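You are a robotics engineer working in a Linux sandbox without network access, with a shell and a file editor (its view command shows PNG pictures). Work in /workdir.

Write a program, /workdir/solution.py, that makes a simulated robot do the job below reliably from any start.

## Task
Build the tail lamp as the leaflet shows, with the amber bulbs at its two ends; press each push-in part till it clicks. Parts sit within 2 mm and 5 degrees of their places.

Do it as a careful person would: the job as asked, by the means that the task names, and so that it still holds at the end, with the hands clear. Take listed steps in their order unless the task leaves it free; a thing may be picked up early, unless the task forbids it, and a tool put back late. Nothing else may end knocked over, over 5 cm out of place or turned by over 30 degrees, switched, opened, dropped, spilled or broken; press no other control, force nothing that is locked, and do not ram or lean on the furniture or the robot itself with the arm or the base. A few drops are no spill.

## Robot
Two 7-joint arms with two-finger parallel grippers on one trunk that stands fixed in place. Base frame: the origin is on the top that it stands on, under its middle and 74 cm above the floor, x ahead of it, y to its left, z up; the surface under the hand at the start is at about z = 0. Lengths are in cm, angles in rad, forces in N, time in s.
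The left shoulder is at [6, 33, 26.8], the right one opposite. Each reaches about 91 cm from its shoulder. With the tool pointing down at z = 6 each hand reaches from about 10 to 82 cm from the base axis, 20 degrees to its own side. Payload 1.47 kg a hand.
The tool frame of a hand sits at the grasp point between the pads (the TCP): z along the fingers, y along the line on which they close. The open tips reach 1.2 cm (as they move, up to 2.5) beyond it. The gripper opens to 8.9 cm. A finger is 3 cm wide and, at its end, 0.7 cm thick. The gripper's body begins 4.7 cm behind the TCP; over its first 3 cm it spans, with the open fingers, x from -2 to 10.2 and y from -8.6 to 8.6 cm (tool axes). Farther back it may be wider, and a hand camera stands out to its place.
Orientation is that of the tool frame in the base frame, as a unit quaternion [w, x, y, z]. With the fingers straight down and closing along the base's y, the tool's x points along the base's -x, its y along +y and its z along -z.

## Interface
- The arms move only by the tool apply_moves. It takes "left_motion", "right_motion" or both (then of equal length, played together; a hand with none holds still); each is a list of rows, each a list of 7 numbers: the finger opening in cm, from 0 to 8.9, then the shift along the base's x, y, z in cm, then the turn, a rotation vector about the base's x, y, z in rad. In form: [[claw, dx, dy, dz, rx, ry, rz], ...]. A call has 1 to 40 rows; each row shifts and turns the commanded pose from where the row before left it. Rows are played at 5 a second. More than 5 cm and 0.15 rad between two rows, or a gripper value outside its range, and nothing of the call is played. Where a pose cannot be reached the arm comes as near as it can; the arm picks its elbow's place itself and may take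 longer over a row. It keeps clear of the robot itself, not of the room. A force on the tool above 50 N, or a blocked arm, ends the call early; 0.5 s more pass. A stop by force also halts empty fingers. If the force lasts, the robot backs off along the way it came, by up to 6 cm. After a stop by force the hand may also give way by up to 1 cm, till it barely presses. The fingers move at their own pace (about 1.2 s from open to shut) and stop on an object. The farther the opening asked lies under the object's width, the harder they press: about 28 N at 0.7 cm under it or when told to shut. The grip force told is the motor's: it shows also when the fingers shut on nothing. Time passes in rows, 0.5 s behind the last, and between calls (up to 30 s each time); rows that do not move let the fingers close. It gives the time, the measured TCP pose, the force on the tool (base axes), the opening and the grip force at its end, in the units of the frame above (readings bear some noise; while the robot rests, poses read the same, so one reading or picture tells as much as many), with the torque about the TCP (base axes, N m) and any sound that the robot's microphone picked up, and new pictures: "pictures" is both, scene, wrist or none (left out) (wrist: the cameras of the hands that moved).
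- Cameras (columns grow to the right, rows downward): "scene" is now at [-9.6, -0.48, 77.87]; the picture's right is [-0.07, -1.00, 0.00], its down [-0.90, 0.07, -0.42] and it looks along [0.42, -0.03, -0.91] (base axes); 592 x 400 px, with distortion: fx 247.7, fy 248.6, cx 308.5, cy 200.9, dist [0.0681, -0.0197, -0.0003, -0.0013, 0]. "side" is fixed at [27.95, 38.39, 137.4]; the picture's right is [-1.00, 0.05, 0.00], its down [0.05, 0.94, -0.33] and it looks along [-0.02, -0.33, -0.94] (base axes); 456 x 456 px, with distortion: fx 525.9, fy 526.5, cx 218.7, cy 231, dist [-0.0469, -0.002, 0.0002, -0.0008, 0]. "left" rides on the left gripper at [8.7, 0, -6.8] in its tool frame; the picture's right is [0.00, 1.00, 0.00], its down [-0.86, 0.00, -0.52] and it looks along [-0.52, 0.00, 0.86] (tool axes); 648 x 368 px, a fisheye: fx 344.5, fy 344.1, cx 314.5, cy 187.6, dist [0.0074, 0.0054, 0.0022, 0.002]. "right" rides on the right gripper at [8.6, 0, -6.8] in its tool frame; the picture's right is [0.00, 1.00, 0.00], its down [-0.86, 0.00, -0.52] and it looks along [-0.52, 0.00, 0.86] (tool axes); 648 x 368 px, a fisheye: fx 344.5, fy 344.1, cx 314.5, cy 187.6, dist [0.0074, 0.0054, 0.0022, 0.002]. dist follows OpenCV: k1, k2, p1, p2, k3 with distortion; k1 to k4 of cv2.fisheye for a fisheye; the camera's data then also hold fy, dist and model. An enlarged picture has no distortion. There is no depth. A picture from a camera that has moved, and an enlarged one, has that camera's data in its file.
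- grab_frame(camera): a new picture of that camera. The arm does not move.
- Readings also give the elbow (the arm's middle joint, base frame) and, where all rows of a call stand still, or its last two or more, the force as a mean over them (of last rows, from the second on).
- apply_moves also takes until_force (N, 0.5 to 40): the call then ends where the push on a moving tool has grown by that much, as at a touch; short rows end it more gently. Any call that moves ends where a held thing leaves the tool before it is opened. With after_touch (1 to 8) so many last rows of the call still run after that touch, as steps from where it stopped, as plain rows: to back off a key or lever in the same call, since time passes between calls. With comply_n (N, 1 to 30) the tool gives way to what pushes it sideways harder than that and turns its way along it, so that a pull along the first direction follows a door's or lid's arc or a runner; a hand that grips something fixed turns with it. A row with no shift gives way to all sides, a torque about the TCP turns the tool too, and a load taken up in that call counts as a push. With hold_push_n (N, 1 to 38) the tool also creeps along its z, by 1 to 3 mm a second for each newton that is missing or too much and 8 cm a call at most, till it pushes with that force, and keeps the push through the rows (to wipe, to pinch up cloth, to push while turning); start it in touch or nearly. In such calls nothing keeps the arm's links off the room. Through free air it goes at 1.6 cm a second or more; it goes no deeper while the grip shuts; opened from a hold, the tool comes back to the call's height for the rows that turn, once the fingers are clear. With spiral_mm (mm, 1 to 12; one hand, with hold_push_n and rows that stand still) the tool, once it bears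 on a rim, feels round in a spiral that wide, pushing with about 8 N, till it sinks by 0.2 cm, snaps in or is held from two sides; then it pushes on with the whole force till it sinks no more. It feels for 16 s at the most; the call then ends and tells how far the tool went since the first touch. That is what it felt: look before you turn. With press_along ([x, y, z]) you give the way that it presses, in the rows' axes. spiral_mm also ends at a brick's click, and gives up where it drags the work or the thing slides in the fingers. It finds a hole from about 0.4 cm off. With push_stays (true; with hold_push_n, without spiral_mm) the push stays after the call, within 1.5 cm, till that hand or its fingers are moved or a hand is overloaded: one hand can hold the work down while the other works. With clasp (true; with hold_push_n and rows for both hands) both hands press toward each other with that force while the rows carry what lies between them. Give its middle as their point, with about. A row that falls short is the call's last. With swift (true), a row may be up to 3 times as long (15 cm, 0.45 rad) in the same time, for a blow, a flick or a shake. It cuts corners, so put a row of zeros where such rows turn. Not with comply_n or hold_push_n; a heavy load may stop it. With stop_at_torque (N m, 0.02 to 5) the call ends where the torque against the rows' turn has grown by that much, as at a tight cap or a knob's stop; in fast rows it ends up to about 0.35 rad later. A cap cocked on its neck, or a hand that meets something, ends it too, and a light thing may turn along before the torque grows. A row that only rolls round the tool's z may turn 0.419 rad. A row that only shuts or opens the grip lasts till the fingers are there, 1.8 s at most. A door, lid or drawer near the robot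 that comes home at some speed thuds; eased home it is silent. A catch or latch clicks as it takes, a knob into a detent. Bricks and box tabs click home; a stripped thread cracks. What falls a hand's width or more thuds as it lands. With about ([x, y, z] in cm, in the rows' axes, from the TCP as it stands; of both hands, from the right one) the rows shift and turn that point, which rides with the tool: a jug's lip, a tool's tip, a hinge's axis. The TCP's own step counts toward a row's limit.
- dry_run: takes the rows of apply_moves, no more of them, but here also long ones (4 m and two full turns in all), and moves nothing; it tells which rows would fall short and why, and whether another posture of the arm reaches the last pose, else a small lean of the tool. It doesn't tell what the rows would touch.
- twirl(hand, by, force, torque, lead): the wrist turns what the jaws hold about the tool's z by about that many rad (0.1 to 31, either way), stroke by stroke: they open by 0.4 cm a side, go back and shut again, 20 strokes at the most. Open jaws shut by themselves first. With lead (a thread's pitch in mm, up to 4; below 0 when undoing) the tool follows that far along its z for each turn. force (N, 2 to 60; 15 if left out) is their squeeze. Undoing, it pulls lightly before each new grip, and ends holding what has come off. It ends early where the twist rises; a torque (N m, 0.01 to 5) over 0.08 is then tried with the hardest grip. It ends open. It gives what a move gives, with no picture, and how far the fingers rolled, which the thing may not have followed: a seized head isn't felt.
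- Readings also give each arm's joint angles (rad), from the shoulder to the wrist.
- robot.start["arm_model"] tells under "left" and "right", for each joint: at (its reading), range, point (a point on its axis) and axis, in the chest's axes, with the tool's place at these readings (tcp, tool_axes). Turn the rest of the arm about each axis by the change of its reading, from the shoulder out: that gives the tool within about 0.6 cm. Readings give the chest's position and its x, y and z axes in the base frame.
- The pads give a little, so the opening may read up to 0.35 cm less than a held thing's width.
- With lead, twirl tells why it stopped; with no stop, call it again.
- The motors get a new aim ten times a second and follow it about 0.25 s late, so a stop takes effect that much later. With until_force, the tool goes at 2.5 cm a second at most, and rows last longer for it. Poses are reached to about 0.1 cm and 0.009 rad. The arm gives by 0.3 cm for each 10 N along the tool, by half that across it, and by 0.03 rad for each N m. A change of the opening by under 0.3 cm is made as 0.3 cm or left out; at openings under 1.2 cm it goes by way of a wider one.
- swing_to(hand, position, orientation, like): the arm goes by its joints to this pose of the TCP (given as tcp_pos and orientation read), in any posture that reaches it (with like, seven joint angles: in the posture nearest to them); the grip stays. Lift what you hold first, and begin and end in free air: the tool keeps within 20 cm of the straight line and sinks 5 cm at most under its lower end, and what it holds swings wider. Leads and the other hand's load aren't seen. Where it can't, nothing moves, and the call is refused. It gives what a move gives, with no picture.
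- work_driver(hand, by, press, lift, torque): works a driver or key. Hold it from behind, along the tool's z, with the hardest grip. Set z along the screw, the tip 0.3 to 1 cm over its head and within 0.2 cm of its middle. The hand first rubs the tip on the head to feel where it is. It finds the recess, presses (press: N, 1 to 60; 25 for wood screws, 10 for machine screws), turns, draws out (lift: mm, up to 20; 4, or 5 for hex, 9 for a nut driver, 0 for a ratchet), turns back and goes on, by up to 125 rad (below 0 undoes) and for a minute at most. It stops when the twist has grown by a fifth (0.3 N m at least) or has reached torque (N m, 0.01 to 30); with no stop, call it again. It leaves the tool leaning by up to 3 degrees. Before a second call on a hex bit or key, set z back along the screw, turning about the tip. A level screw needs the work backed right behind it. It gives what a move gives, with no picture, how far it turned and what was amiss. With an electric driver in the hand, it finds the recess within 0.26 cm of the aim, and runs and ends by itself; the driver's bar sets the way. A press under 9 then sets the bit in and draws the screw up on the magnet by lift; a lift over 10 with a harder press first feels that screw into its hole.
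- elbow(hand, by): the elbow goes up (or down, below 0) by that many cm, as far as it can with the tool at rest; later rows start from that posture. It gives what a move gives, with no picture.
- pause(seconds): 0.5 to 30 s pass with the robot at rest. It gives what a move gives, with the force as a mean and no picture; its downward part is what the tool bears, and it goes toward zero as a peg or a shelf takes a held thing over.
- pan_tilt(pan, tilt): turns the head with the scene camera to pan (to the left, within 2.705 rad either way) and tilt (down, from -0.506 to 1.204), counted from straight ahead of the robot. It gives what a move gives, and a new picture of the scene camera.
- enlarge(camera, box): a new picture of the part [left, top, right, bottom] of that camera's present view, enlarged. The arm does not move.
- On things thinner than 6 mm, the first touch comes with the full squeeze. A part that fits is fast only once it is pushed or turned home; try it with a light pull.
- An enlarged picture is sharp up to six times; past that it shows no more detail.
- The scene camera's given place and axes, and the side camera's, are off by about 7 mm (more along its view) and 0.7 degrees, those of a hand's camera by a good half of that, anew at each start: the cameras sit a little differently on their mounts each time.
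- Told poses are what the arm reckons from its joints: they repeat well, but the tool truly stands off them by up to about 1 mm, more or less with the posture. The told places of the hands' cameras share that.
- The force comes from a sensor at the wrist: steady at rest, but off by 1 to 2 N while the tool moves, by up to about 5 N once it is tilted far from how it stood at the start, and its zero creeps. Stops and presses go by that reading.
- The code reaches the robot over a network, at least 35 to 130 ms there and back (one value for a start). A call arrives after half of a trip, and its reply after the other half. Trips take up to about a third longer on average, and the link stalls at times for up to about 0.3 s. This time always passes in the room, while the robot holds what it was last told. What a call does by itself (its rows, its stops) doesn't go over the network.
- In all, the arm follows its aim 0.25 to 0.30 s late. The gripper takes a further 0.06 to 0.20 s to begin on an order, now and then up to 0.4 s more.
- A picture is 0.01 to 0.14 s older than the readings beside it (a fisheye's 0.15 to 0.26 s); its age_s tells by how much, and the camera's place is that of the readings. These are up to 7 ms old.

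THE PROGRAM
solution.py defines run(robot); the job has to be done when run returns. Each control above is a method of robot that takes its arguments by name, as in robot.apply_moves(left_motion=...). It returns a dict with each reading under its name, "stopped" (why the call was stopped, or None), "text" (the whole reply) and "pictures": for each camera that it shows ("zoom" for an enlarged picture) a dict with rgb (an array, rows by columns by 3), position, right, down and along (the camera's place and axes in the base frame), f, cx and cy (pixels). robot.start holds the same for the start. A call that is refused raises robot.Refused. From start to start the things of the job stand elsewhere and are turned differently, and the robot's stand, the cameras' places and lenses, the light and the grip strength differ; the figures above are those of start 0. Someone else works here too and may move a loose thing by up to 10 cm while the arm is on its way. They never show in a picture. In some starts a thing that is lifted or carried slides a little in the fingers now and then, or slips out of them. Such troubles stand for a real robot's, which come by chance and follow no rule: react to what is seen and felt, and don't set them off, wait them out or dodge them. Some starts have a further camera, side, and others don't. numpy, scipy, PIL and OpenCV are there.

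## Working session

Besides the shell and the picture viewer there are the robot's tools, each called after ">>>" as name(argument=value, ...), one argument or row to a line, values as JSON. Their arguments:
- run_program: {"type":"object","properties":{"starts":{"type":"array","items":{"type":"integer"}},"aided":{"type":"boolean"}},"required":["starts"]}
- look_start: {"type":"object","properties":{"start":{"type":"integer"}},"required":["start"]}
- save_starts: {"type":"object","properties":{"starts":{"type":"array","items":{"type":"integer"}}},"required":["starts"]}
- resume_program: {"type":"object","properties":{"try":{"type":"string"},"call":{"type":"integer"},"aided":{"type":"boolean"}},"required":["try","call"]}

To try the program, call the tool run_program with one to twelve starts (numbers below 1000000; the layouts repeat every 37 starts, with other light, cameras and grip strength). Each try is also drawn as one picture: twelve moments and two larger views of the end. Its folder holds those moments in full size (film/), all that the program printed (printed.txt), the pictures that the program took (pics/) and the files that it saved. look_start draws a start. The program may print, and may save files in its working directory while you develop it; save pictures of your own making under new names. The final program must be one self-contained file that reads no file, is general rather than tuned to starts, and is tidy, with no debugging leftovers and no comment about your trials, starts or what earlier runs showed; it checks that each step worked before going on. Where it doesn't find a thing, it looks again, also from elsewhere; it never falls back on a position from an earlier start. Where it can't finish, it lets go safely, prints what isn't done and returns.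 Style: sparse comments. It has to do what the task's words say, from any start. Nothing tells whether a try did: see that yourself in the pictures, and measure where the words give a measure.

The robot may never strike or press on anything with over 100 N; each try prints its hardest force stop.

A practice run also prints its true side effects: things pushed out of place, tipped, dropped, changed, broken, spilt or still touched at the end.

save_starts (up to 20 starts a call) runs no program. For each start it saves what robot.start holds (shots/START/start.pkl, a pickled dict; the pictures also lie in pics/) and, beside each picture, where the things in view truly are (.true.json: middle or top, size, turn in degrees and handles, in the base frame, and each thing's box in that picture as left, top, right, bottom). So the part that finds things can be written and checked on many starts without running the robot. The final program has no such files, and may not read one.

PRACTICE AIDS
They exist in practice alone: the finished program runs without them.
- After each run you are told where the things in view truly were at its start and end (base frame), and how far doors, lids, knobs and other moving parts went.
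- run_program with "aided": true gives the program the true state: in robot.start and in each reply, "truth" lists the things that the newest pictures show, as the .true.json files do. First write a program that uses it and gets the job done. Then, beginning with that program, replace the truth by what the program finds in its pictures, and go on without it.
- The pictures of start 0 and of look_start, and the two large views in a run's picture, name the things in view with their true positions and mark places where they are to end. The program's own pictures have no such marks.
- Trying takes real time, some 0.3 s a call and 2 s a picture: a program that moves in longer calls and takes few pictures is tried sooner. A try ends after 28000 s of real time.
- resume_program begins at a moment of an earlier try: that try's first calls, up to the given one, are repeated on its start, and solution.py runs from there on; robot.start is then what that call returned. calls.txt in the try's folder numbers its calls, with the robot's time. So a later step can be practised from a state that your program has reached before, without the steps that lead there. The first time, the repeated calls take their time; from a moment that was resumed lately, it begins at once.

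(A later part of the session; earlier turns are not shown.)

```bash
cd /workdir && wc -l src/*.py && cat mk.sh && cat src/f_plan.py
```

```text
   170 src/a_geom.py
   104 src/b_kin.py
    55 src/c_cues.py
   155 src/c_view.py
   181 src/d_find.py
   154 src/d_lamp.py
   127 src/d_parts.py
   257 src/e_arm.py
   296 src/f_plan.py
   208 src/g_cell.py
   335 src/h_job.py
  2042 total
#!/bin/sh
# mk.sh [final]: builds solution.py from src (with the trace unless final)
cd /workdir
if [ "$1" = final ]; then cat src/a_geom.py src/b_kin.py src/c_cues.py src/c_view.py src/d_lamp.py src/d_parts.py src/d_find.py src/e_arm.py src/f_plan.py src/g_cell.py src/h_job.py > solution.py
else (echo "import os; os.environ['OMP_NUM_THREADS'] = os.environ['OPENBLAS_NUM_THREADS'] = '1'"; cat src/a_geom.py src/b_kin.py src/c_cues.py src/c_view.py src/d_lamp.py src/d_parts.py src/d_find.py src/e_arm.py src/f_plan.py src/g_cell.py src/h_job.py dev/trace.py $2) > solution.py; fi
python -c "import solution" && wc -l solution.py


# ---------------------------------------------------------------- heights over the table, and grasps that keep clear of them

STEP, CORNER, CELLS = 0.15, np.array([0.0, -69.0]), (900, 500)
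PLAN = np.stack(np.meshgrid(np.arange(CELLS[1]), np.arange(CELLS[0])), -1) * STEP + CORNER
TRAY_TOP = 0.9


def cell_of(points):
    return (np.asarray(points)[..., :2] - CORNER) / STEP


def patch_of(low, high):
    (i0, j0), (i1, j1) = np.clip([cell_of(low), cell_of(high) + 2], 0, CELLS[::-1]).astype(int)
    return np.s_[j0:j1, i0:i1], PLAN[j0:j1, i0:i1]


def widened(heights, by):
    return cv2.dilate(heights, cv2.getStructuringElement(cv2.MORPH_ELLIPSE, (2 * round(by / STEP) + 1,) * 2))


def carve(relief, views, middle, half):
    """Enters the trays and their wooden holders: what no view sees past."""
    patch, flat = patch_of(middle[:2] - half, middle[:2] + half)
    heights, viewers = 0, 0
    for z, top in ((0.75, TRAY_TOP), (1.5, 1.8), (1.9, 2.1), (2.3, 2.5), (2.7, 2.9)):
        solid, count = np.ones(flat.shape[:2]), 0
        for view in views:
            pixels = view.project(np.dstack([flat, np.full(flat.shape[:2], z)]))
            image = 1 - view.map(green) if top == TRAY_TOP else np.maximum(view.map(wood), ramp(view.map(light), 4.0, 3.7))
            seen = view.sees(pixels)
            solid, count = np.minimum(solid, np.where(seen, sample(image, pixels), 1)), count + seen
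        solid = cv2.morphologyEx(((solid > 0.5) & (count > 1)).astype(np.uint8), cv2.MORPH_OPEN, np.ones((3, 3)))
        heights, viewers = np.maximum(heights, top * solid), count if top == TRAY_TOP else viewers
    relief[patch] = np.where(viewers > 2, heights, np.maximum(relief[patch], heights))


def stamp(heights, things):
    for shape, T in things:
        for solid in shape.solids:
            corners, planes = move(T, solid.corners), solid.planes @ inv(T)
            patch, flat = patch_of(corners.min(0), corners.max(0))
            up = planes[:, 2] > -1e-3
            levels = -(flat @ planes[:, :2].T + planes[:, 3]) / np.where(up, np.maximum(planes[:, 2], 1e-3), planes[:, 2])
            top, bottom = levels[..., up].min(-1), levels[..., ~up].max(-1)
            heights[patch] = np.maximum(heights[patch], np.where(top >= bottom, top, 0))
    return heights


def finger_points(opening):
    edge = [(0.4, 0), (1.1, 0), (1.45, 0.15), (1.6, 0.5), (1.6, 1.2), (1.6, 2), (1.6, 3)]
    points = [(x, y, back) for x, back in edge for y in (0, 0.7)] + [(0.8, 1.25, back) for back in (0.7, 1.5, 2.4)]
    points += [(1.9, 0.3, 3.1), (1.9, 1.3, 3.1), (1.9, 2.2, 3.1), (0.5, 2.2, 3.1), (1.9, 3, 4.2), (0.5, 3, 4.2)]
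    return np.array([(sx * x, sy * (opening / 2 + y), fingertip(opening) - back) for x, y, back in points for sx in (-1, 1) for sy in (-1, 1)])


PALM = BALLS[LINK == 3]
PALM = (PALM[:, None, 1:4] + PALM[:, None, 5:] * unit(np.mgrid[-1:2, -1:2, -1:2].reshape(3, -1).T)).reshape(-1, 3)


def way_out(tools):
    """The steepest way up along the pads."""
    up, across = uphill(tools[..., :3, 3]), tools[..., :3, 1]
    return unit(up - across * (up * across).sum(-1, keepdims=True))


def clear_of_robot(tools, opening):
    fingers = [(0, s * (opening / 2 + out), fingertip(opening) - back, 1.0) for s in (-1, 1) for out, back in ((-0.2, 0.9), (0.05, 1.9))]
    hand = np.vstack([fingers, GUARD[GUARD[:, 0] == 3, 1:]])
    return gap_to_robot(placed(tools, hand[:, :3]), hand[:, 3]).min(1) > 0.3


def placed(tools, points):
    return points @ tools[:, :3, :3].transpose(0, 2, 1) + tools[:, None, :3, 3]


class Terrain:
    def __init__(self, heights):
        self.heights = heights
        self.near, self.wide, self.far = (widened(heights, by) for by in (0.15, 0.45, 1.2))

    def cost(self, tools, *openings):
        """For each tool pose and the way to it: nothing where the hand is well clear, a little where it is close, infinite where it touches."""
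        flat, cost = tools.reshape(-1, 4, 4), np.full(tools.shape[:-2], np.inf)
        left = np.flatnonzero((flat[:, 2, 2] < -0.33) & (np.abs(flat[:, 2, 1]) < 0.65))
        fingers = np.vstack([finger_points(opening) for opening in openings])
        ends = fingers[fingers[:, 2] > fingers[:, 2].max() - 0.6]
        for points, heights, need in ((ends[::3], self.near, 0.14), (fingers, self.near, 0.14), (PALM, self.far, 0.5)):
            left = left[self.gap(flat[left], points, heights) > need]
        for back in (0, 1.2, 2.6):
            backed = poses(flat[left, :3, :3], flat[left, :3, 3] + back * way_out(flat[left]))
            left = left[(self.gap(backed, ends, self.near) > 0.14) & clear_of_robot(backed, max(openings))]
        cost.flat[left] = 0.5 * ramp(self.gap(flat[left], fingers, self.wide), 0.35, 0) + 1.5 * flat[left, 2, 1] ** 2
        return cost

    @staticmethod
    def gap(tools, points, heights):
        places = placed(tools, points)
        return (places[..., 2] - sample(heights, cell_of(places))).min(1)

    def space(self, room):
        """For each cell, how far the table is bare all round it."""
        x, y = np.moveaxis(PLAN, -1, 0)
        bare = (self.heights < 0.1) & (x > 1) & (x < room.back - 3) & (y > room.right + 3) & (y < room.left - 2)
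        return cv2.distanceTransform(bare.astype(np.uint8), cv2.DIST_L2, 5) * STEP

    def spots(self, room, side, near, need, count):
        """Middles of open stretches of the table that this arm reaches well."""
        space = self.space(room)
        radius = norm(PLAN - SHOULDER[side][:2])
        liking = np.minimum(space, need + 2) - 0.06 * norm(PLAN - near[:2]) - 0.4 * np.maximum(np.abs(radius - 40) - 14, 0)
        liking -= 3 * np.maximum(need - space, 0) + 0.3 * np.maximum(np.abs(PLAN[..., 0] - 36) - 12, 0)
        found = []
        for _ in range(count):
            k = np.unravel_index(liking.argmax(), liking.shape)
            found.append(np.r_[PLAN[k], 0])
            liking[norm(PLAN - PLAN[k]) < 7] = -np.inf
        return found


def poses(R, position=(0, 0, 0)):
    T = np.zeros(R.shape[:-2] + (4, 4))
    T[..., :3, :3], T[..., :3, 3], T[..., 3, 3] = R, position, 1
    return T


def about_z(n, start=0.0):
    return poses(spin(2, start + np.arange(n) * TAU / n))


def depth_in_pad(points, tip):
    corner = np.stack([np.abs(points[..., 0]) - 1.0, points[..., 2] - tip + 0.5], -1)
    return 0.5 - norm(np.maximum(corner, 0)) - np.minimum(corner.max(-1), 0)


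def hold_depth(part, opening):
    """How far the pads reach over the part that they hold."""
    kind = part.kind
    half = np.zeros(2) if kind.round else kind.half
    body = np.array(list(product(*np.linspace(np.r_[-half, kind.low], np.r_[half, kind.top], 9).T)))
    return depth_in_pad(move(part.pose, body), fingertip(opening)).max()


def grasps(part, pitches, endwise):
    """For each pair of faces: their turns about the part's axis, their distance, and poses of the tool on them, the firmest first."""
    kind = part.kind
    by_stem = kind.stem and tilt(part.pose) > 2.6
    half, low, top = kind.stem if by_stem else (kind.half, kind.low, kind.top)
    if kind.round:
        turns = about_z(24, np.arctan2(part.pose[2, 1], part.pose[2, 0]))
        faces = [(turns, 2 * half[0], pose(Z * (low + top) / 2), 0.0, (top - low) / 2)]
    else:
        faces = [(about_z(2, k * TAU / 4), 2 * half[1 - k], pose(Z * (low + top) / 2), half[k], (top - low) / 2) for k in (0, 1) if half[1 - k] < 3.8]
    if endwise:
        faces = [(about_z(1), kind.height, pose(Z * kind.height / 2, turn(X * s * TAU / 4)), 0.25, 0.25) for s in (-1, 1)]
    for turns, width, middle, across, long in faces:
        depths = (0.3, 0.4, 0.5, 0.6, 0.72, 0.85, 1.0, 1.15, 1.3, 1.5) if kind.round else (1.0, 1.4, 1.8, 2.2, 2.8, 3.4)
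        depths = [depth for depth in depths if by_stem or depth >= kind.bite]
        pitch, depth, aside = (a.ravel() for a in np.meshgrid(pitches, depths, np.arange(-1.6, 1.7, 0.2)))
        tip, R = fingertip(width), DOWN @ spin(1, pitch)
        beyond = depth - long * np.abs(np.cos(pitch)) - across * np.abs(np.sin(pitch))
        origin = -np.einsum("nij,nj->ni", R, np.c_[aside, 0 * aside, tip - beyond])
        face = np.array([(x, 0, z) for x in np.unique(np.linspace(-across, across, 15)) for z in np.linspace(-long, long, 15)])
        firm = ramp(depth_in_pad((face - origin[:, None]) @ R, tip), 0, 0.3).mean(1) * 2 * long * max(across, 1)
        if by_stem:
            head = Z * long + np.outer(np.linspace(-1, 1, 15), X * kind.half[0])
            firm *= depth_in_pad((head - origin[:, None]) @ R, tip).max(1) < 0
        cost = 0.6 / (firm + 0.1) + 0.25 * aside ** 2 + 1.5 * np.minimum(wrap(pitch - kind.pitch) ** 2, 1) * (not endwise)
        order = np.argsort(cost)
        order = order[firm[order] > 0.12 + 0.18 * endwise]
        yield turns, width, middle @ poses(R[order], origin[order]), cost[order]


def resting(kind, spot, slope):
    """Poses in which the part lies on the spot at that slope, its y level."""
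    found = []
    for R in [turn(Y * s) for s in {slope, -slope}]:
        corners = (kind.shape.corners - kind.shape.middle) @ R.T
        found.append(pose(spot - Z * corners[:, 2].min()) @ about_z(12) @ pose(-R @ kind.shape.middle, R))
    return np.concatenate(found)


class Planner:
    """Chooses tool poses for one arm that are clear of the terrain and within its reach."""

    def __init__(self, arm, terrain):
        self.arm, self.terrain, self.known = arm, terrain, {}

    def reach(self, T):
        key = (*np.round(T[:3, 3]), *np.round(T[:3, :3].ravel(), 2))
            errors = [difference(T, other) for other in self.arm.shunned]
            shunned = sum(np.exp(-(norm(e[:3]) / 2.5) ** 2 - (norm(e[3:]) / 0.5) ** 2) for e in errors)
            over = self.arm.above(shifted(T, 2.5 * way_out(T)), 1.0)
            self.known[key] = 0.08 * self.arm.posture(over, T, margin=0.6)[1] + 1.5 * shunned

    def place(self, tools, width, extra=0.0):
        """The cost and the number of the best of these tool poses, or None."""
        costs, best = self.terrain.cost(tools, width, width + 0.6) + extra, (np.inf, None)
        for k in np.argsort(costs):
            if costs[k] >= best[0]:
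                break
            best = min(best, (costs[k] + self.reach(tools[k]), k), key=lambda b: b[0])
        return best if np.isfinite(best[0]) else None

    def carry(self, part, ends, pitches, keyed=False, endwise=False):
        """A grasp that serves where the part lies and at one of the ends: the tool's pose in the part's frame, the width, the end."""
        plans = []
        for turns, width, styles, costs in grasps(part, pitches, endwise):
            goals = ends @ turns if keyed else ends
            for first in range(0, len(styles), 60):
                chunk = styles[first:first + 60]
                picks = (part.pose @ turns)[:, None] @ chunk
                taking = self.terrain.cost(picks, width, width + 0.7) + 0.8 * np.arccos(np.clip(-picks[..., 2, 2], -1, 1)) ** 2
                usable = np.flatnonzero(np.isfinite(taking).any(0))
                puts = goals[:, None] @ chunk[usable]
                putting = self.terrain.cost(puts, width, width + 0.6)
                total = taking[:, usable, None].transpose(1, 0, 2) + putting.T[:, None] + costs[first + usable, None, None]
                if keyed:
                    total[:, np.subtract.outer(*[np.arange(len(turns))] * 2) % (len(turns) // 2) > 0] = np.inf
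                plan, finite = (np.inf,), np.argwhere(np.isfinite(total))
                for s, a, b in finite[np.argsort(total[np.isfinite(total)])]:
                    if total[s, a, b] + 0.2 >= plan[0]:
                        break
                    cost = total[s, a, b] + self.reach(picks[a, usable[s]])
                    if cost < plan[0] and cost + self.reach(puts[b, s]) < plan[0]:
                        plan = (cost + self.reach(puts[b, s]), turns[a] @ chunk[usable[s]], width, goals[b] @ inv(turns[a]))
                if len(plan) > 1:
                    plans.append(plan)
                if plans and min(p[0] for p in plans) < costs[min(first + 60, len(costs) - 1)] + 1.2:
                    break
        return min(plans, key=lambda p: p[0], default=None)

    def direct(self, part, seat):
        """A grasp with which the part goes straight to its seat: all the way in if that can be, else far enough to be let go."""
        kind, plans = part.kind, []
        ends = seat if kind.marks else seat @ about_z(24)
        slant = min(kind.slant + 10 * max(part.tries - 3, 0), 50)
        for short, penalty in ((-0.2, 0), (0.25 * kind.depth, 0.6)):
            plan = self.carry(part, pose(Z * short) @ ends, np.radians(np.arange(-slant, slant + 1, 10)), bool(kind.marks))
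            if plan:
                plans.append((plan[0] + penalty, *plan[1:]))
        return min(plans, key=lambda p: p[0], default=None)

    def shove(self, part, start):
        """Where the shut fingers can be set beside a part, on the terrain that has it, and the step that pushes it into the open."""
        corners, space = move(part.pose, part.kind.shape.corners), self.terrain.space(self.arm.cell.room)
        choices = []
        for way in ring(1, 0, n=24):
            ahead = corners + np.linspace(1, 3, 5)[:, None, None] * way
            gain = np.diff(sample(space, cell_of([part.middle, part.middle + 3 * way])))[0]
            if gain < 0.4 or (sample(self.terrain.heights, cell_of(ahead)) > ahead[..., 2] + 0.2).any():
                continue
            behind = part.middle * (1, 1, 0) + way * (((corners - part.middle) @ way).min() - 1.6)
            for side, lean in product((1, -1), [0 * Z, *ring(0.35, 0, n=8), *ring(0.62, 0, n=8)]):
                R = turn(lean) @ np.c_[np.cross(side * way, Z), side * way, Z] @ DOWN
                tips = finger_points(0) @ R.T
                lowest = np.r_[tips[tips[:, 2] < tips[:, 2].min() + 0.35, :2].mean(0), tips[:, 2].min()]
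                choices += [(pose(behind + Z * z - lowest, R), 4.6 * way, z + norm(lean) - gain)
                            for z in (0.35, TRAY_TOP + 0.25) if z < part.top - 0.2]
        if choices:
            tools, pushes, costs = map(np.array, zip(*choices))
            costs += sum(self.terrain.cost(poses(tools[:, :3, :3], tools[:, :3, 3] + share * pushes), 0) for share in (0.3, 0.65, 1))
            plan = self.place(tools, 0, costs + start.cost(tools, 0) + 3)
            return plan and (plan[0], tools[plan[1]], pushes[plan[1]])

    def viewpoints(self, target, distance, count, aim=Z, slant=0.0):
        """Postures from which the hand's camera has the target in the direction aim, from as many sides as may be."""
        arm, choices = self.arm, []
        inward = unit(min((place - target for place in SHOULDER.values()), key=norm) * (1, 1, 0))
        for lean, bearing in ((0, 0), (0.3, 0), (-0.3, 0), (0.55, 0), (0.4, 1.3), (0.4, -1.3)):
            for R in about_z(12):
                camera = turn(turn(Z * bearing) @ np.cross(inward, Z) * lean) @ R[:3, :3] @ DOWN @ turn(Y * -slant) @ CAMERA[:3, :3]
                way = camera @ aim
                if way[2] < -0.35:
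                    T = pose(target - distance * way, camera) @ inv(CAMERA)
                    T = shifted(T, way / way[2] * (arm.above(T, 0.4)[2, 3] - T[2, 3]))
                    sight = target - np.outer(np.linspace(2, 14, 25), way)
                    blind = (sample(self.terrain.heights, cell_of(sight)) > sight[:, 2]).any()
                    choices.append([T, way, 0.3 * abs(lean) + 0.4 * blind, None])
        enough = 1.9 * np.arcsin(np.sin(0.54 + slant) * np.sin(np.pi / max(count, 3)))
        chosen = []
        while choices and len(chosen) < count:
            apart = [min([enough] + [np.arccos(min(c[1] @ d[1], 1)) for d in chosen]) - c[2] for c in choices]
            turned = [0 if chosen else 0.05 * norm(rotvec(c[0][:3, :3] @ arm.tool[:3, :3].T)) for c in choices]
            choice = choices.pop(int(np.argmax(np.subtract(apart, turned))))
            if choice[3] is not None:
                chosen.append(choice)
                continue
            choice[3], cost = arm.posture(choice[0], margin=0.5)
            if choice[3] is not None and arm.gaps(choice[3], True).min() > 0.2:
                choice[2] += 0.03 * cost
                choices.append(choice)
        return sorted((c[3] for c in chosen), key=lambda q: q[6] * -np.sign(arm.joints[6]))
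```

```bash
cd /workdir && cat src/g_cell.py src/h_job.py
```

```text
# ---------------------------------------------------------------- looking

ZONES = {"left": np.array([33.0, 31, 1]), "right": np.array([33.0, -29, 1])}
ELSEWHERE = [np.array([x, y, 1.0]) for y in (0, 16, -16, 44, -42) for x in (22, 46)]


def spread(side, stands, target):
    """How far apart the directions lie from which the hand's camera sees the target in these postures."""
    if len(stands) < 2:
        return 0
    origins, axes = links(side, np.array(stands))
    ways = unit(origins[:, 3] + axes[:, 3] @ CAMERA[:3, 3] - target)
    return np.linalg.svd(ways - ways.mean(0))[1][:2].sum() / 2


class Cell:
    """The robot, and what it knows of the table."""

    def __init__(self, robot):
        self.robot, self.state = robot, robot.start
        self.room, self.random = Room(), np.random.default_rng(0)
        self.arms = {side: Arm(self, side) for side in SHOULDER}
        self.housing, self.fixtures = pose(), []
        self.loose, self.fitted, self.phantoms, self.doubtful = [], [], [], []
        self.relief, self.fixed = np.zeros(CELLS, np.float32), np.zeros(CELLS, np.float32)
        self.dropped, self.sounds = {}, []

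    def call(self, name, **arguments):
        self.state = {**self.state, "heard": None, "stopped": None, **getattr(self.robot, name)(**arguments)}
        self.sounds += re.findall("snap|click|pop", str(self.state["heard"]))
        for arm in self.arms.values():
            if arm.part and (arm.width < (arm.claw + arm.span) / 2 - 0.05 or not arm.squeezing):
                kind, arm.part = arm.part.kind, None
                self.dropped[kind] = arm.tool[:3, 3] * (1, 1, 0) + Z
                raise Trouble(f"the {kind.name} slipped out", self.dropped[kind])
        return self.state

    @property
    def parts(self):
        return self.loose + [Part(p.kind, self.housing @ p.pose) for p in self.fitted]

    @property
    def floor(self):
        """The height over which the hands may travel."""
        return 0.7 + max([6.0] + [p.top for p in self.parts])

    def skyline(self, places, sizes):
        """The height of what stands under balls of these sizes."""
        heights = np.full(places.shape[:-1], 4.3)
        for part in self.parts:
            if part.top > 4:
                near = norm((places - part.middle)[..., :2]) < sizes + part.kind.shape.radius
                heights = np.maximum(heights, near * (part.top + 0.3))
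        return heights

    def terrain(self, *without):
        things = [(HOUSING, self.housing)] + [p.thing for p in self.parts + self.doubtful if p not in without]
        return Terrain(stamp(np.maximum(self.relief, self.fixed), things))

    @staticmethod
    def use(arm):
        arm.other.park()
        return arm

    def picture(self, arm, target, radius):
        lens = self.robot.start["pictures"][arm.side]
        seen = move(inv(arm.tool @ CAMERA @ arm.mount), target)
        size = np.array(lens["rgb"].shape[1::-1])
        half = np.clip(lens["f"] * radius / norm(seen), size[1] / 12, size[1] / 2)
        middle = np.array([lens["cx"], lens["cy"]]) + lens["f"] * np.arctan2(norm(seen[:2]), seen[2]) * unit(seen[:2])
        middle = np.clip(middle, half, size - half)
        picture = self.call("enlarge", camera=arm.side, box=np.r_[middle - half, middle + half].tolist())["pictures"]["zoom"]
        arm.offset = arm.offset + picture["position"] - (arm.tool @ CAMERA)[:3, 3]
        fingers = (finger_shape(arm.width), arm.tool)
        return View(picture, arm.mount, arm.white).without([fingers], 0.1 if arm.mount[0, 3] else 0.8).without(self.fixtures, 0.3)

    def arms_for(self, place, side="left"):
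        """Both arms, the one on that side of the table first."""
        arm = self.arms[side if abs(place[1]) < 12 else "left" if place[1] > 0 else "right"]
        return arm, arm.other

    def look_round(self, arms, target, distance, count, radius, slant=0.0, without=()):
        """Pictures of a place from several sides, and which of these arms took them."""
        terrain, options = self.terrain(*without), []
        for arm in arms:
            options.append((arm, Planner(arm, terrain).viewpoints(target, distance, count, slant=slant)))
            if spread(arm.side, options[-1][1], target) > 0.42:
                break
        arm, stands = max(options, key=lambda o: spread(o[0].side, o[1], target))
        self.use(arm).rise()
        if not arm.part:
            arm.grip(OPEN)
        views = []
        for q in stands:
            try:
                arm.swing(q)
            except NoWay:
                continue
            self.call("pause", seconds=0.5)
            views.append(self.picture(arm, target, radius))
        if len(views) < 2:
            raise Trouble("there is no good view of a place")
        return arm, views

    def get_bearings(self):
        """Finds the room and the housing from the head, then sets each hand's camera right against the housing."""
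        for arm in sorted(self.arms.values(), key=lambda a: -a.tool[1, 3] * SHOULDER[a.side][1]):
            arm.park()
        lens = self.robot.start["pictures"]["scene"]
        middle = View(lens).project(np.array([36.0, 0, 0]))
        size = np.array(lens["rgb"].shape[1::-1])
        boxes = (np.r_[0, 0, size], np.r_[middle - 0.22 * size, middle + 0.22 * size].clip(0, np.r_[size, size]))
        pictures = [self.call("enlarge", camera="scene", box=box.tolist())["pictures"]["zoom"] for box in boxes]
        whole, near = (View(picture, white=balance([View(pictures[1])])) for picture in pictures)
        measure_room(self.room, whole, near)
        rough = self.housing = spot_housing(near, (33, 0), (17, 17), np.arange(0, TAU, 0.04))
        if rough is None:
            raise Trouble("the housing is not in sight")
        for arm in (self.arms["right"], self.arms["left"]):
            arm.mount, arm.white = np.eye(4), np.zeros(3)
            _, views = self.look_round([arm], move(self.housing, 3 * Z), 29, 4, 99)
            found = calibrate(views, self.housing)
            if found is None:
                raise Trouble("the housing is not where it was")
            arm.white, (arm.mount, self.housing) = balance(views), found
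        dx, dy = self.housing[:2, 3] - rough[:2, 3]
        self.room.right, self.room.back = self.room.right + dy, self.room.back + dx
        self.room.leaflet = shifted(self.room.leaflet, (dx - 0.3, dy, 0))
        self.fixtures = fixtures(self.room)
        stamp(self.fixed, self.fixtures)

    def missing(self, kind):
        return len(kind.seats) - sum(p.kind is kind for p in self.parts) - sum(a.part.kind is kind for a in self.arms.values() if a.part)

    def free_places(self, places, kind, known):
        room = self.room
        return [p for p in places if room.gap(p + Z, 0) > 0.5 and gap_to_robot(p, 0.2) > 0 and p[1] < room.left - 1
                and not any(o.kind is kind and norm(o.middle - p) < 1.5 for o in self.phantoms)
                and not any(s.depth(move(inv(o.pose), p[None]))[0] > -0.2 for o in known for s in o.kind.shape.solids)]

    def survey(self, middle, distance, kinds=LEAFLET_ORDER, over_housing=False):
        """Looks at a stretch of the table: forgets the parts that have gone from it, and finds those that are missing."""
        _, views = self.look_round(self.arms_for(middle), middle, distance, 4, 99)
        bare = [view.without([(HOUSING, self.housing)], 0.3) for view in views]
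        for part in list(self.loose):
            if sum(view.sees(view.project(part.middle)) for view in bare) > 2 and settle(bare, part.kind, part.pose, False).score < 0.25:
                self.loose.remove(part)
        half = 0.63 * distance
        for kind in PLAINEST_FIRST:
            n, seen, known = self.missing(kind), views if over_housing else bare, self.parts
            if n > 0 and kind in kinds:
                places = blobs(seen, kind, middle[:2], (half, half), n + 25, 9.0 if over_housing else 4.4)
                found = find(seen, kind, self.free_places(places, kind, known)[:n + 7], known)
                self.loose += [part for part in found[:n] if part.score > 0.2]
                self.doubtful += [part for part in found[n:] if part.score > 0.22 and not over_housing]
        self.doubtful = [part for part in self.doubtful if not any(part.overlaps(other) for other in self.parts)]
        carve(self.relief, [view.without([p.thing for p in self.parts], 0.1) for view in bare], middle, half)

    def search(self, kind):
        """Looks for a part that is missing, first where it was dropped or belongs."""
        first, wanted = self.dropped.pop(kind, ZONES[kind.side]), self.missing(kind)
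        places = [(first, 30), (ZONES[kind.side], 40)] + [(p, 32) for p in sorted(ELSEWHERE, key=lambda p: norm(p - first))]
        while self.missing(kind) >= max(wanted, 1):
            if not places:
                self.phantoms.clear()
                raise Trouble(f"a {kind.name} is not in sight")
            middle, distance = places.pop(0)
            self.survey(middle, distance, over_housing=norm(middle - self.housing[:3, 3]) < 26)

    def inspect(self, part):
        """Measures a part, and what stands round it, from close by."""
        kind, place = part.kind, part.middle
        radius = kind.shape.radius + 4
        arm, views = self.look_round(self.arms_for(place, kind.side), place, 15 + radius, 3, radius, 0.4 * (kind is RELAY), [part])
        others = [p for p in self.parts if p is not part]
        found = find(views, kind, [place], [p for p in others if p.kind is kind or p in self.loose], [part.pose])
        if not found or found[0].score < 0.3:
            places = blobs(views, kind, place[:2], (5, 5), 3, place[2] + 2)
            found = sorted(found + find(views, kind, self.free_places(places, kind, others), others), key=lambda p: -p.score)
        if not found or found[0].score < 0.22:
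            self.loose.remove(part)
            self.phantoms.append(part)
            raise Trouble(f"the {kind.name} is not where it was", place)
        part.pose = found[0].pose
        if kind.marks:
            stances = [part] + [settle(views, kind, part.pose @ flip) for flip in kind.flips]
            part.pose = max(stances, key=lambda stance: best_twin(views, stance)).pose
        for other in self.loose:
            if other is not part and norm(other.middle - part.middle) < radius:
                again = settle(views, other.kind, other.pose, False)
                other.pose = again.pose if again.score > 0.45 else other.pose
        self.doubtful = [p for p in self.doubtful if norm(p.middle - place) > radius + p.kind.shape.radius
                         or not p.overlaps(part) and settle(views, p.kind, p.pose, False).score > 0.4]
        things = [(HOUSING, self.housing)] + [p.thing for p in self.parts]
        carve(self.relief, [view.without(things, 0.08) for view in views], part.middle, radius)
        return arm, views

    def refind_housing(self, arm):
        _, views = self.look_round([arm], move(self.housing, 2 * Z), 36, 3, 99)
        if arm.part:
            views = [view.without([(arm.part.kind.shape, view.told @ inv(CAMERA) @ arm.part.pose)], 0.3) for view in views]
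        starts = [self.housing] + [spot_plate(view, self.housing)[1] for view in views]
        T, score = max((refit_housing(views, T, 3 * Z) for T in starts), key=lambda f: f[1])
        if score < 0.2:
            raise Trouble("the housing is not in sight")
        self.housing = flat_on_table(T)


# ---------------------------------------------------------------- the job

ALL_ROUND = np.radians(np.arange(-180, 180, 10))
TAPS = [(s * x, y) for x, ys in ((0.16, [0]), (0.08, [0.14, -0.14]), (0.32, [0]), (0.24, [0.14, -0.14])) for y in ys for s in (1, -1)]


class Job(Cell):
    @staticmethod
    def choose(arm, terrain, planning):
        """The arm to use and its plan. The other arm is asked only if this one has no good plan, or has had trouble."""
        plans = []
        for hand in (arm, arm.other):
            plan = planning(Planner(hand, terrain))
            if plan:
                plans.append((plan[0], hand, plan[1:]))
                if plan[0] < 5 and not arm.shunned:
                    break
        return min(plans, key=lambda p: p[0], default=(0, arm, None))[1:]

    def pick(self, arm, part, grasp, width):
        kind, T = part.kind, part.pose @ grasp
        self.use(arm).rise()
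        arm.grip(width + 0.7)
        way = way_out(T)
        slow = max((move(part.pose, kind.shape.corners) @ way).max() - (move(T, arm.tips) @ way).min(), 0) + 0.6
        arm.hover(T, way, slow)
        if arm.descend(T, slow, way) > 0.35:
            raise Trouble(f"the fingers met something beside the {kind.name}", part.middle)
        arm.grip(max(width - kind.squeeze, 0))
        if not width - 0.45 < arm.width < width + 0.3 or not arm.squeezing:
            arm.grip(max(width, arm.width) + 0.7)
            raise Trouble(f"the fingers missed the {kind.name}", part.middle)
        self.loose.remove(part)
        held = inv(arm.tool) @ part.pose
        held[1, 3] -= move(held, Z * (kind.low + kind.top) / 2)[1]
        arm.part, arm.span = Part(kind, held, 0.7), arm.width
        arm.rise()

    def study_hold(self, arm):
        """Measures how the part sits in the fingers, against the bare table."""
        arm.rise()
        terrain, part = self.terrain(), arm.part
        aim, radius = unit(move(inv(CAMERA), part.middle)), part.kind.shape.radius
        between = (arm.tool[:3, 3] + self.housing[:3, 3]) / 2
        for spot in terrain.spots(self.room, arm.side, between, min(1.5 * radius + 1, 6), 4):
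            stands = Planner(arm, terrain).viewpoints(spot, 22, 1, aim)
            if stands:
                arm.swing(stands[0])
                break
        self.call("pause", seconds=0.5)
        found = find_held(self.picture(arm, move(arm.tool, part.middle), radius + 1), arm, True)
        if found.score < 0.2:
            raise Trouble(f"the {part.kind.name} is not seen in the fingers")
        arm.part = found
        if hold_depth(found, arm.span) < 0.05:
            raise Trouble(f"the {part.kind.name} has slid to the fingertips")

    def set_down(self, arm, T):
        arm.hover(T)
        arm.descend(shifted(T, -0.6 * Z), 1.6)
        self.loose.append(arm.release(1.0))
        arm.rise()

    def stagings(self, arm, terrain, kind, slopes):
        """Ways in which a part may lie on open stretches of the table, with its top toward the arm first."""
        near = arm.tool[:3, 3] if arm.part else (ZONES[arm.side] + move(self.housing, Z)) / 2
        for slope in slopes:
            for spot in terrain.spots(self.room, arm.side, near, kind.shape.radius + 2.5, 4):
                ends = resting(kind, spot, slope)
                toward = ends[:, :3, 2] @ unit((SHOULDER[arm.side] - spot) * (1, 1, 0))
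                yield from np.array_split(ends[np.argsort(-toward)], 3 if slope else 1)

    def put_aside(self, arm):
        """Lays the held part on the bare table, as nearly as it rests by itself."""
        part, terrain = arm.part, self.terrain()
        level = pose(R=turn(Z * (part.yaw if part.kind.round else np.round(part.yaw * 4 / TAU) * TAU / 4)))
        planner = Planner(arm, terrain)
        for raised in (0, 0.5):
            for ends in self.stagings(arm, terrain, part.kind, part.kind.rests + (0, 0.5, 1.0, 1.5, 2.2, np.pi)):
                tools = pose(Z * raised) @ ends @ level @ inv(part.pose)
                plan = planner.place(tools, arm.span)
                if plan:
                    self.set_down(arm, tools[plan[1]])
                    return
        raise Trouble(f"there is no room to put the {part.kind.name} down")

    def restage(self, arm, part, seat=None):
        """Moves a part to where it can be taken for its seat, or at least stands it up further; tells whether there is a way."""
        kind = part.kind
        slopes = [s for s in (*kind.rests, np.pi) if -0.35 < tilt(part.pose) - s < 1.8] or kind.rests[:1]

        def leads_on(planner, staged):
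            steeper = [s for s in kind.rests if 0.1 < tilt(staged.pose) - s < 1.8]
            return (planner.direct(staged, self.housing @ seat)
                    or any(planner.carry(staged, resting(kind, staged.middle * (1, 1, 0), s), ALL_ROUND) for s in steeper))

        def staging(planner):
            plans = []
            for ends in self.stagings(planner.arm, planner.terrain, kind, slopes):
                plan = planner.carry(part, ends, ALL_ROUND)
                if plan:
                    useful = seat is None or leads_on(planner, Part(kind, plan[3]))
                    plans.append((plan[0] + 2 * tilt(plan[3]) + (0 if useful else self.random.uniform(20, 25)), *plan[1:]))
                    if len(plans) > 7 or sum(p[0] < 20 for p in plans) > 2:
                        break
            return min(plans, key=lambda p: p[0], default=None)

        arm, plan = self.choose(arm, self.terrain(part), staging)
        if plan:
            grasp, width, end = plan
            self.pick(arm, part, grasp, width)
            self.set_down(arm, end @ grasp)
            self.loose[-1].tries = part.tries
        return bool(plan)

    def shove(self, arm, part):
        """Pushes a part into the open with the fingertips; tells whether there is a way."""
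        terrain = self.terrain()
        arm, plan = self.choose(arm, self.terrain(part), lambda planner: planner.shove(part, terrain))
        if plan:
            T, push = plan
            self.use(arm).rise()
            arm.grip(0)
            arm.hover(T)
            if arm.descend(T, part.top + 0.5):
                raise Trouble(f"the fingers met something beside the {part.kind.name}", part.middle)
            arm.rows(steps(T, shifted(T, push), 0.2, 30) + [REST], until_force=5)
            part.pose = shifted(part.pose, unit(push) * max(norm((arm.tool - T)[:3, 3]) - 0.9, 0))
            arm.rise()
        return bool(plan)

    def make_room(self, arm, part):
        """By turns, forgets what was taken to stand round a part, or gets it away from what keeps the fingers from it."""
        def apart(other):
            return norm(other.middle - part.middle) - other.kind.shape.radius - part.kind.shape.radius

        if part.tries % 2:
            reach = part.kind.shape.radius + 2
            patch = patch_of(part.middle[:2] - reach, part.middle[:2] + reach)[0]
            self.relief[patch] = np.minimum(self.relief[patch], TRAY_TOP)
            self.doubtful = [other for other in self.doubtful if apart(other) > 3]
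            return
        if self.shove(arm, part):
            return
        for other in sorted((p for p in self.loose if p is not part and apart(p) < 5), key=apart)[:3]:
            if self.restage(self.inspect(other)[0], other):
                return
        raise Trouble(f"the fingers find no way to the {part.kind.name}")

    def line_up(self, arm, seat, twist):
        """Brings the held part over its seat, by what the camera shows of both.

        Gives the tool's pose with the part home, and whether the fingers have room to go that far."""
        kind, lost = arm.part.kind, False
        for attempt in range(6):
            planner = Planner(arm, self.terrain())
            ends = seat @ (about_z(2, twist) if kind.marks else about_z(24, arm.part.yaw))
            for short in np.array([0, 0.3, 0.55]) * kind.depth:
                tools = pose(Z * short) @ self.housing @ ends @ inv(arm.part.pose)
                plan = planner.place(tools, arm.span)
                if plan:
                    break
            else:
                raise Trouble(f"the {kind.name} cannot be fitted as it is held")
            k = plan[1]
            arm.hover(tools[k])
            self.call("pause", seconds=0.5)
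            view = self.picture(arm, (move(self.housing, seat[:3, 3]) + move(arm.tool, arm.part.middle)) / 2, kind.shape.radius + 6)
            if attempt < 2 and find_held(view, arm, False) is not arm.part:
                self.study_hold(arm)
                continue
            covered = [(kind.shape, arm.tool @ arm.part.pose)] + [p.thing for p in self.parts]
            seen, score = refit_housing([view.without(covered, 0.1)], self.housing, seat[:3, 3])
            if score < 0.25 and not lost:
                self.refind_housing(arm)
                lost = True
                continue
            seen = seen if score > 0.25 else self.housing
            self.housing, T = flat_on_table(seen), seen @ ends[k] @ inv(arm.part.pose)
            error = difference(tools[k], shifted(T, Z * short))
            if norm(error[:3]) < 0.4 and norm(error[3:]) < 0.06:
                return T, not short
        raise Trouble(f"the {kind.name} does not line up with its seat")

    def clicked(self, kind, heard):
        """Whether the part has clicked home since that many sounds were heard. Cups and collars do not click."""
        return kind not in (CUP, COLLAR) and self.sounds[heard:][-1:] == ["snap"]

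    @staticmethod
    def tap_in(arm, T, inside):
        """Taps round the seat till a soft part sinks in; a spiral would wring it in the fingers."""
        across = unit(np.cross(T[:3, 1], Z))
        for x, y in TAPS:
            arm.rows([np.r_[0.35 * Z, 0, 0, 0], REST])
            arm.descend(shifted(T, x * across + y * np.cross(Z, across) - 0.4 * Z), arm.part.kind.depth + 0.6, pace=0.07)
            if arm.tool[2, 3] < inside:
                return

    def insert(self, arm, seat):
        """Sets the held part into its seat and lets go; tells whether it has clicked."""
        kind, heard = arm.part.kind, len(self.sounds)
        for twist in (0, 0.12, -0.12) if kind.round and kind.marks else (0, 0):
            T, roomy = self.line_up(arm, seat, twist)
            inside = T[2, 3] + min(0.5 * kind.depth, 0.45) + (0.05 if kind in (RELAY, GROMMET) else 0.16)
            if not arm.descend(shifted(T, -0.55 * Z), max(kind.depth, 0 if kind.round else 1.8) + 1.05, pace=0.1):
                continue
            if arm.tool[2, 3] > inside and kind is GROMMET:
                self.tap_in(arm, T, inside)
            elif arm.tool[2, 3] > inside:
                arm.push(8, spiral_mm=3)
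            if arm.tool[2, 3] < inside and (kind not in BULBS or norm((arm.tool - T)[:2, 3]) < 0.45):
                firm = roomy and T[2, 2] < -0.97 and kind not in (CUP, GROMMET, COLLAR)
                arm.push(kind.force if firm else 5, comply_n=2)
                arm.release()
                self.loose.append(Part(kind, self.housing @ seat))
                arm.rise()
                return self.clicked(kind, heard)
            self.study_hold(arm)
        raise Trouble(f"the {kind.name} does not find its seat")

    def press(self, arm, kind, seat):
        """Presses a part with the shut fingers; tells whether it is home."""
        top, asides, heard = move(self.housing @ seat, Z * kind.height), (0, 0.4, -0.4, 0.8, -0.8), len(self.sounds)
        tools = np.concatenate([pose(top) @ about_z(24) @ pose(R=DOWN) @ pose((x, 0, 0.15 - fingertip(0))) for x in asides])
        for _ in range(3):
            extra = 0.6 * np.repeat(np.square(asides), 24) + 0.1 * norm(tools[:, :3, 0] - arm.tool[:3, 0])
            arm, plan = self.choose(arm, self.terrain(), lambda planner: planner.place(pose(0.35 * Z) @ tools, 0, extra))
            if not plan:
                raise Trouble(f"the fingers find no way to press the {kind.name}")
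            T = tools[plan[0]]
            self.use(arm).rise()
            arm.grip(0)
            arm.hover(T)
            touched = arm.descend(shifted(T, -0.5 * Z), kind.depth + 1.6)
            pressed = touched and arm.tool[2, 3] < T[2, 3] + 0.6 * min(kind.depth, 1) + 0.1 and arm.push(kind.force + 2, comply_n=2)
            over = arm.tool[2, 3] - T[2, 3]
            arm.rise()
            if self.clicked(kind, heard) or pressed or not touched:
                return self.clicked(kind, heard) or abs(over) < 0.3
            arm.shunned.append(T)
        return False

    def sits(self, part, seat, views):
        """Whether the part is in its seat, if not yet home."""
        if norm(part.pose[:3, 3] - move(self.housing, seat[:3, 3])) > 1.5:
            return False
        seen, score = refit_housing([view.without([part.thing], 0.1) for view in views], self.housing, seat[:3, 3])
        off = inv((seen if score > 0.15 else self.housing) @ seat) @ part.pose
        return norm(off[:2, 3]) < 0.3 and off[2, 3] < 0.6 * part.kind.depth and tilt(off) < 0.17

    def work_on(self, kind, seat):
        """One round of work toward filling a seat; tells whether it is filled."""
        if kind in self.dropped or not any(p.kind is kind for p in self.loose):
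            self.search(kind)
        place = move(self.housing, seat[:3, 3])
        part = min((p for p in self.loose if p.kind is kind), key=lambda p: (norm(p.middle - place) > 4, p.tries, -p.score))
        part.tries += 1
        arm, views = self.inspect(part)
        if self.sits(part, seat, views):
            part.pose = self.housing @ seat
            home = kind is CUP or self.press(arm, kind, seat)
        else:
            arm, plan = self.choose(arm, self.terrain(part), lambda planner: planner.direct(part, self.housing @ seat))
            if not plan:
                if not self.restage(arm, part, seat):
                    self.make_room(arm, part)
                return False
            self.pick(arm, part, *plan[:2])
            self.study_hold(arm)
            home = self.insert(arm, seat) or kind is not CUP and self.press(arm, kind, seat)
            part = self.loose[-1]
        if home:
            self.loose.remove(part)
        return home

    def free_hands(self):
        for arm in self.arms.values():
            try:
                arm.rise()
                if arm.part:
                    self.put_aside(arm)
            except Trouble as trouble:
                print(f"Putting a part down: {trouble}.")
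                if arm.part:
                    for _ in range(8):
                        if arm.descend(shifted(arm.aim, -3 * Z), 3):
                            break
                    self.loose.append(arm.release())
                arm.rise()

    def recover(self, trouble):
        """Notes the pose that gave trouble, empties the hands and looks again at what has changed."""
        for arm in self.arms.values():
            arm.shunned, arm.goal = arm.shunned + [arm.goal] * (arm.goal is not None), None
        for _ in range(2):
            try:
                self.free_hands()
                if trouble.place is not None:
                    self.survey(trouble.place, 30)
                return
            except Trouble as further:
                print(f"Recovering: {further}.")

    def persist(self, step, tries):
        for _ in range(tries):
            try:
                if step() is not False:
                    return True
            except Trouble as trouble:
                print(f"Trying again: {trouble}.")
                self.recover(trouble)
        return False

    def build(self):
        """Does the job, and returns what is left of it."""
        todo = [(kind, seat) for kind in LEAFLET_ORDER for seat in kind.seats]
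        if not self.persist(self.get_bearings, 3):
            return todo
        for side in ("right", "left"):
            self.persist(lambda: self.survey(ZONES[side], 40, [k for k in LEAFLET_ORDER if k.side == side]), 2)
        while todo and self.persist(lambda: bool(self.work_on(*todo[0])), 12):
            self.fitted.append(Part(*todo.pop(0)))
            for arm in self.arms.values():
                arm.shunned, arm.goal = [], None
        return todo


def run(robot):
    job = Job(robot)
    left = job.build()
    for arm in job.arms.values():
        job.persist(arm.park, 2)
    print("Not fitted: " + ", ".join(kind.name for kind, _ in left) + "." if left else "The tail lamp is built.")
```

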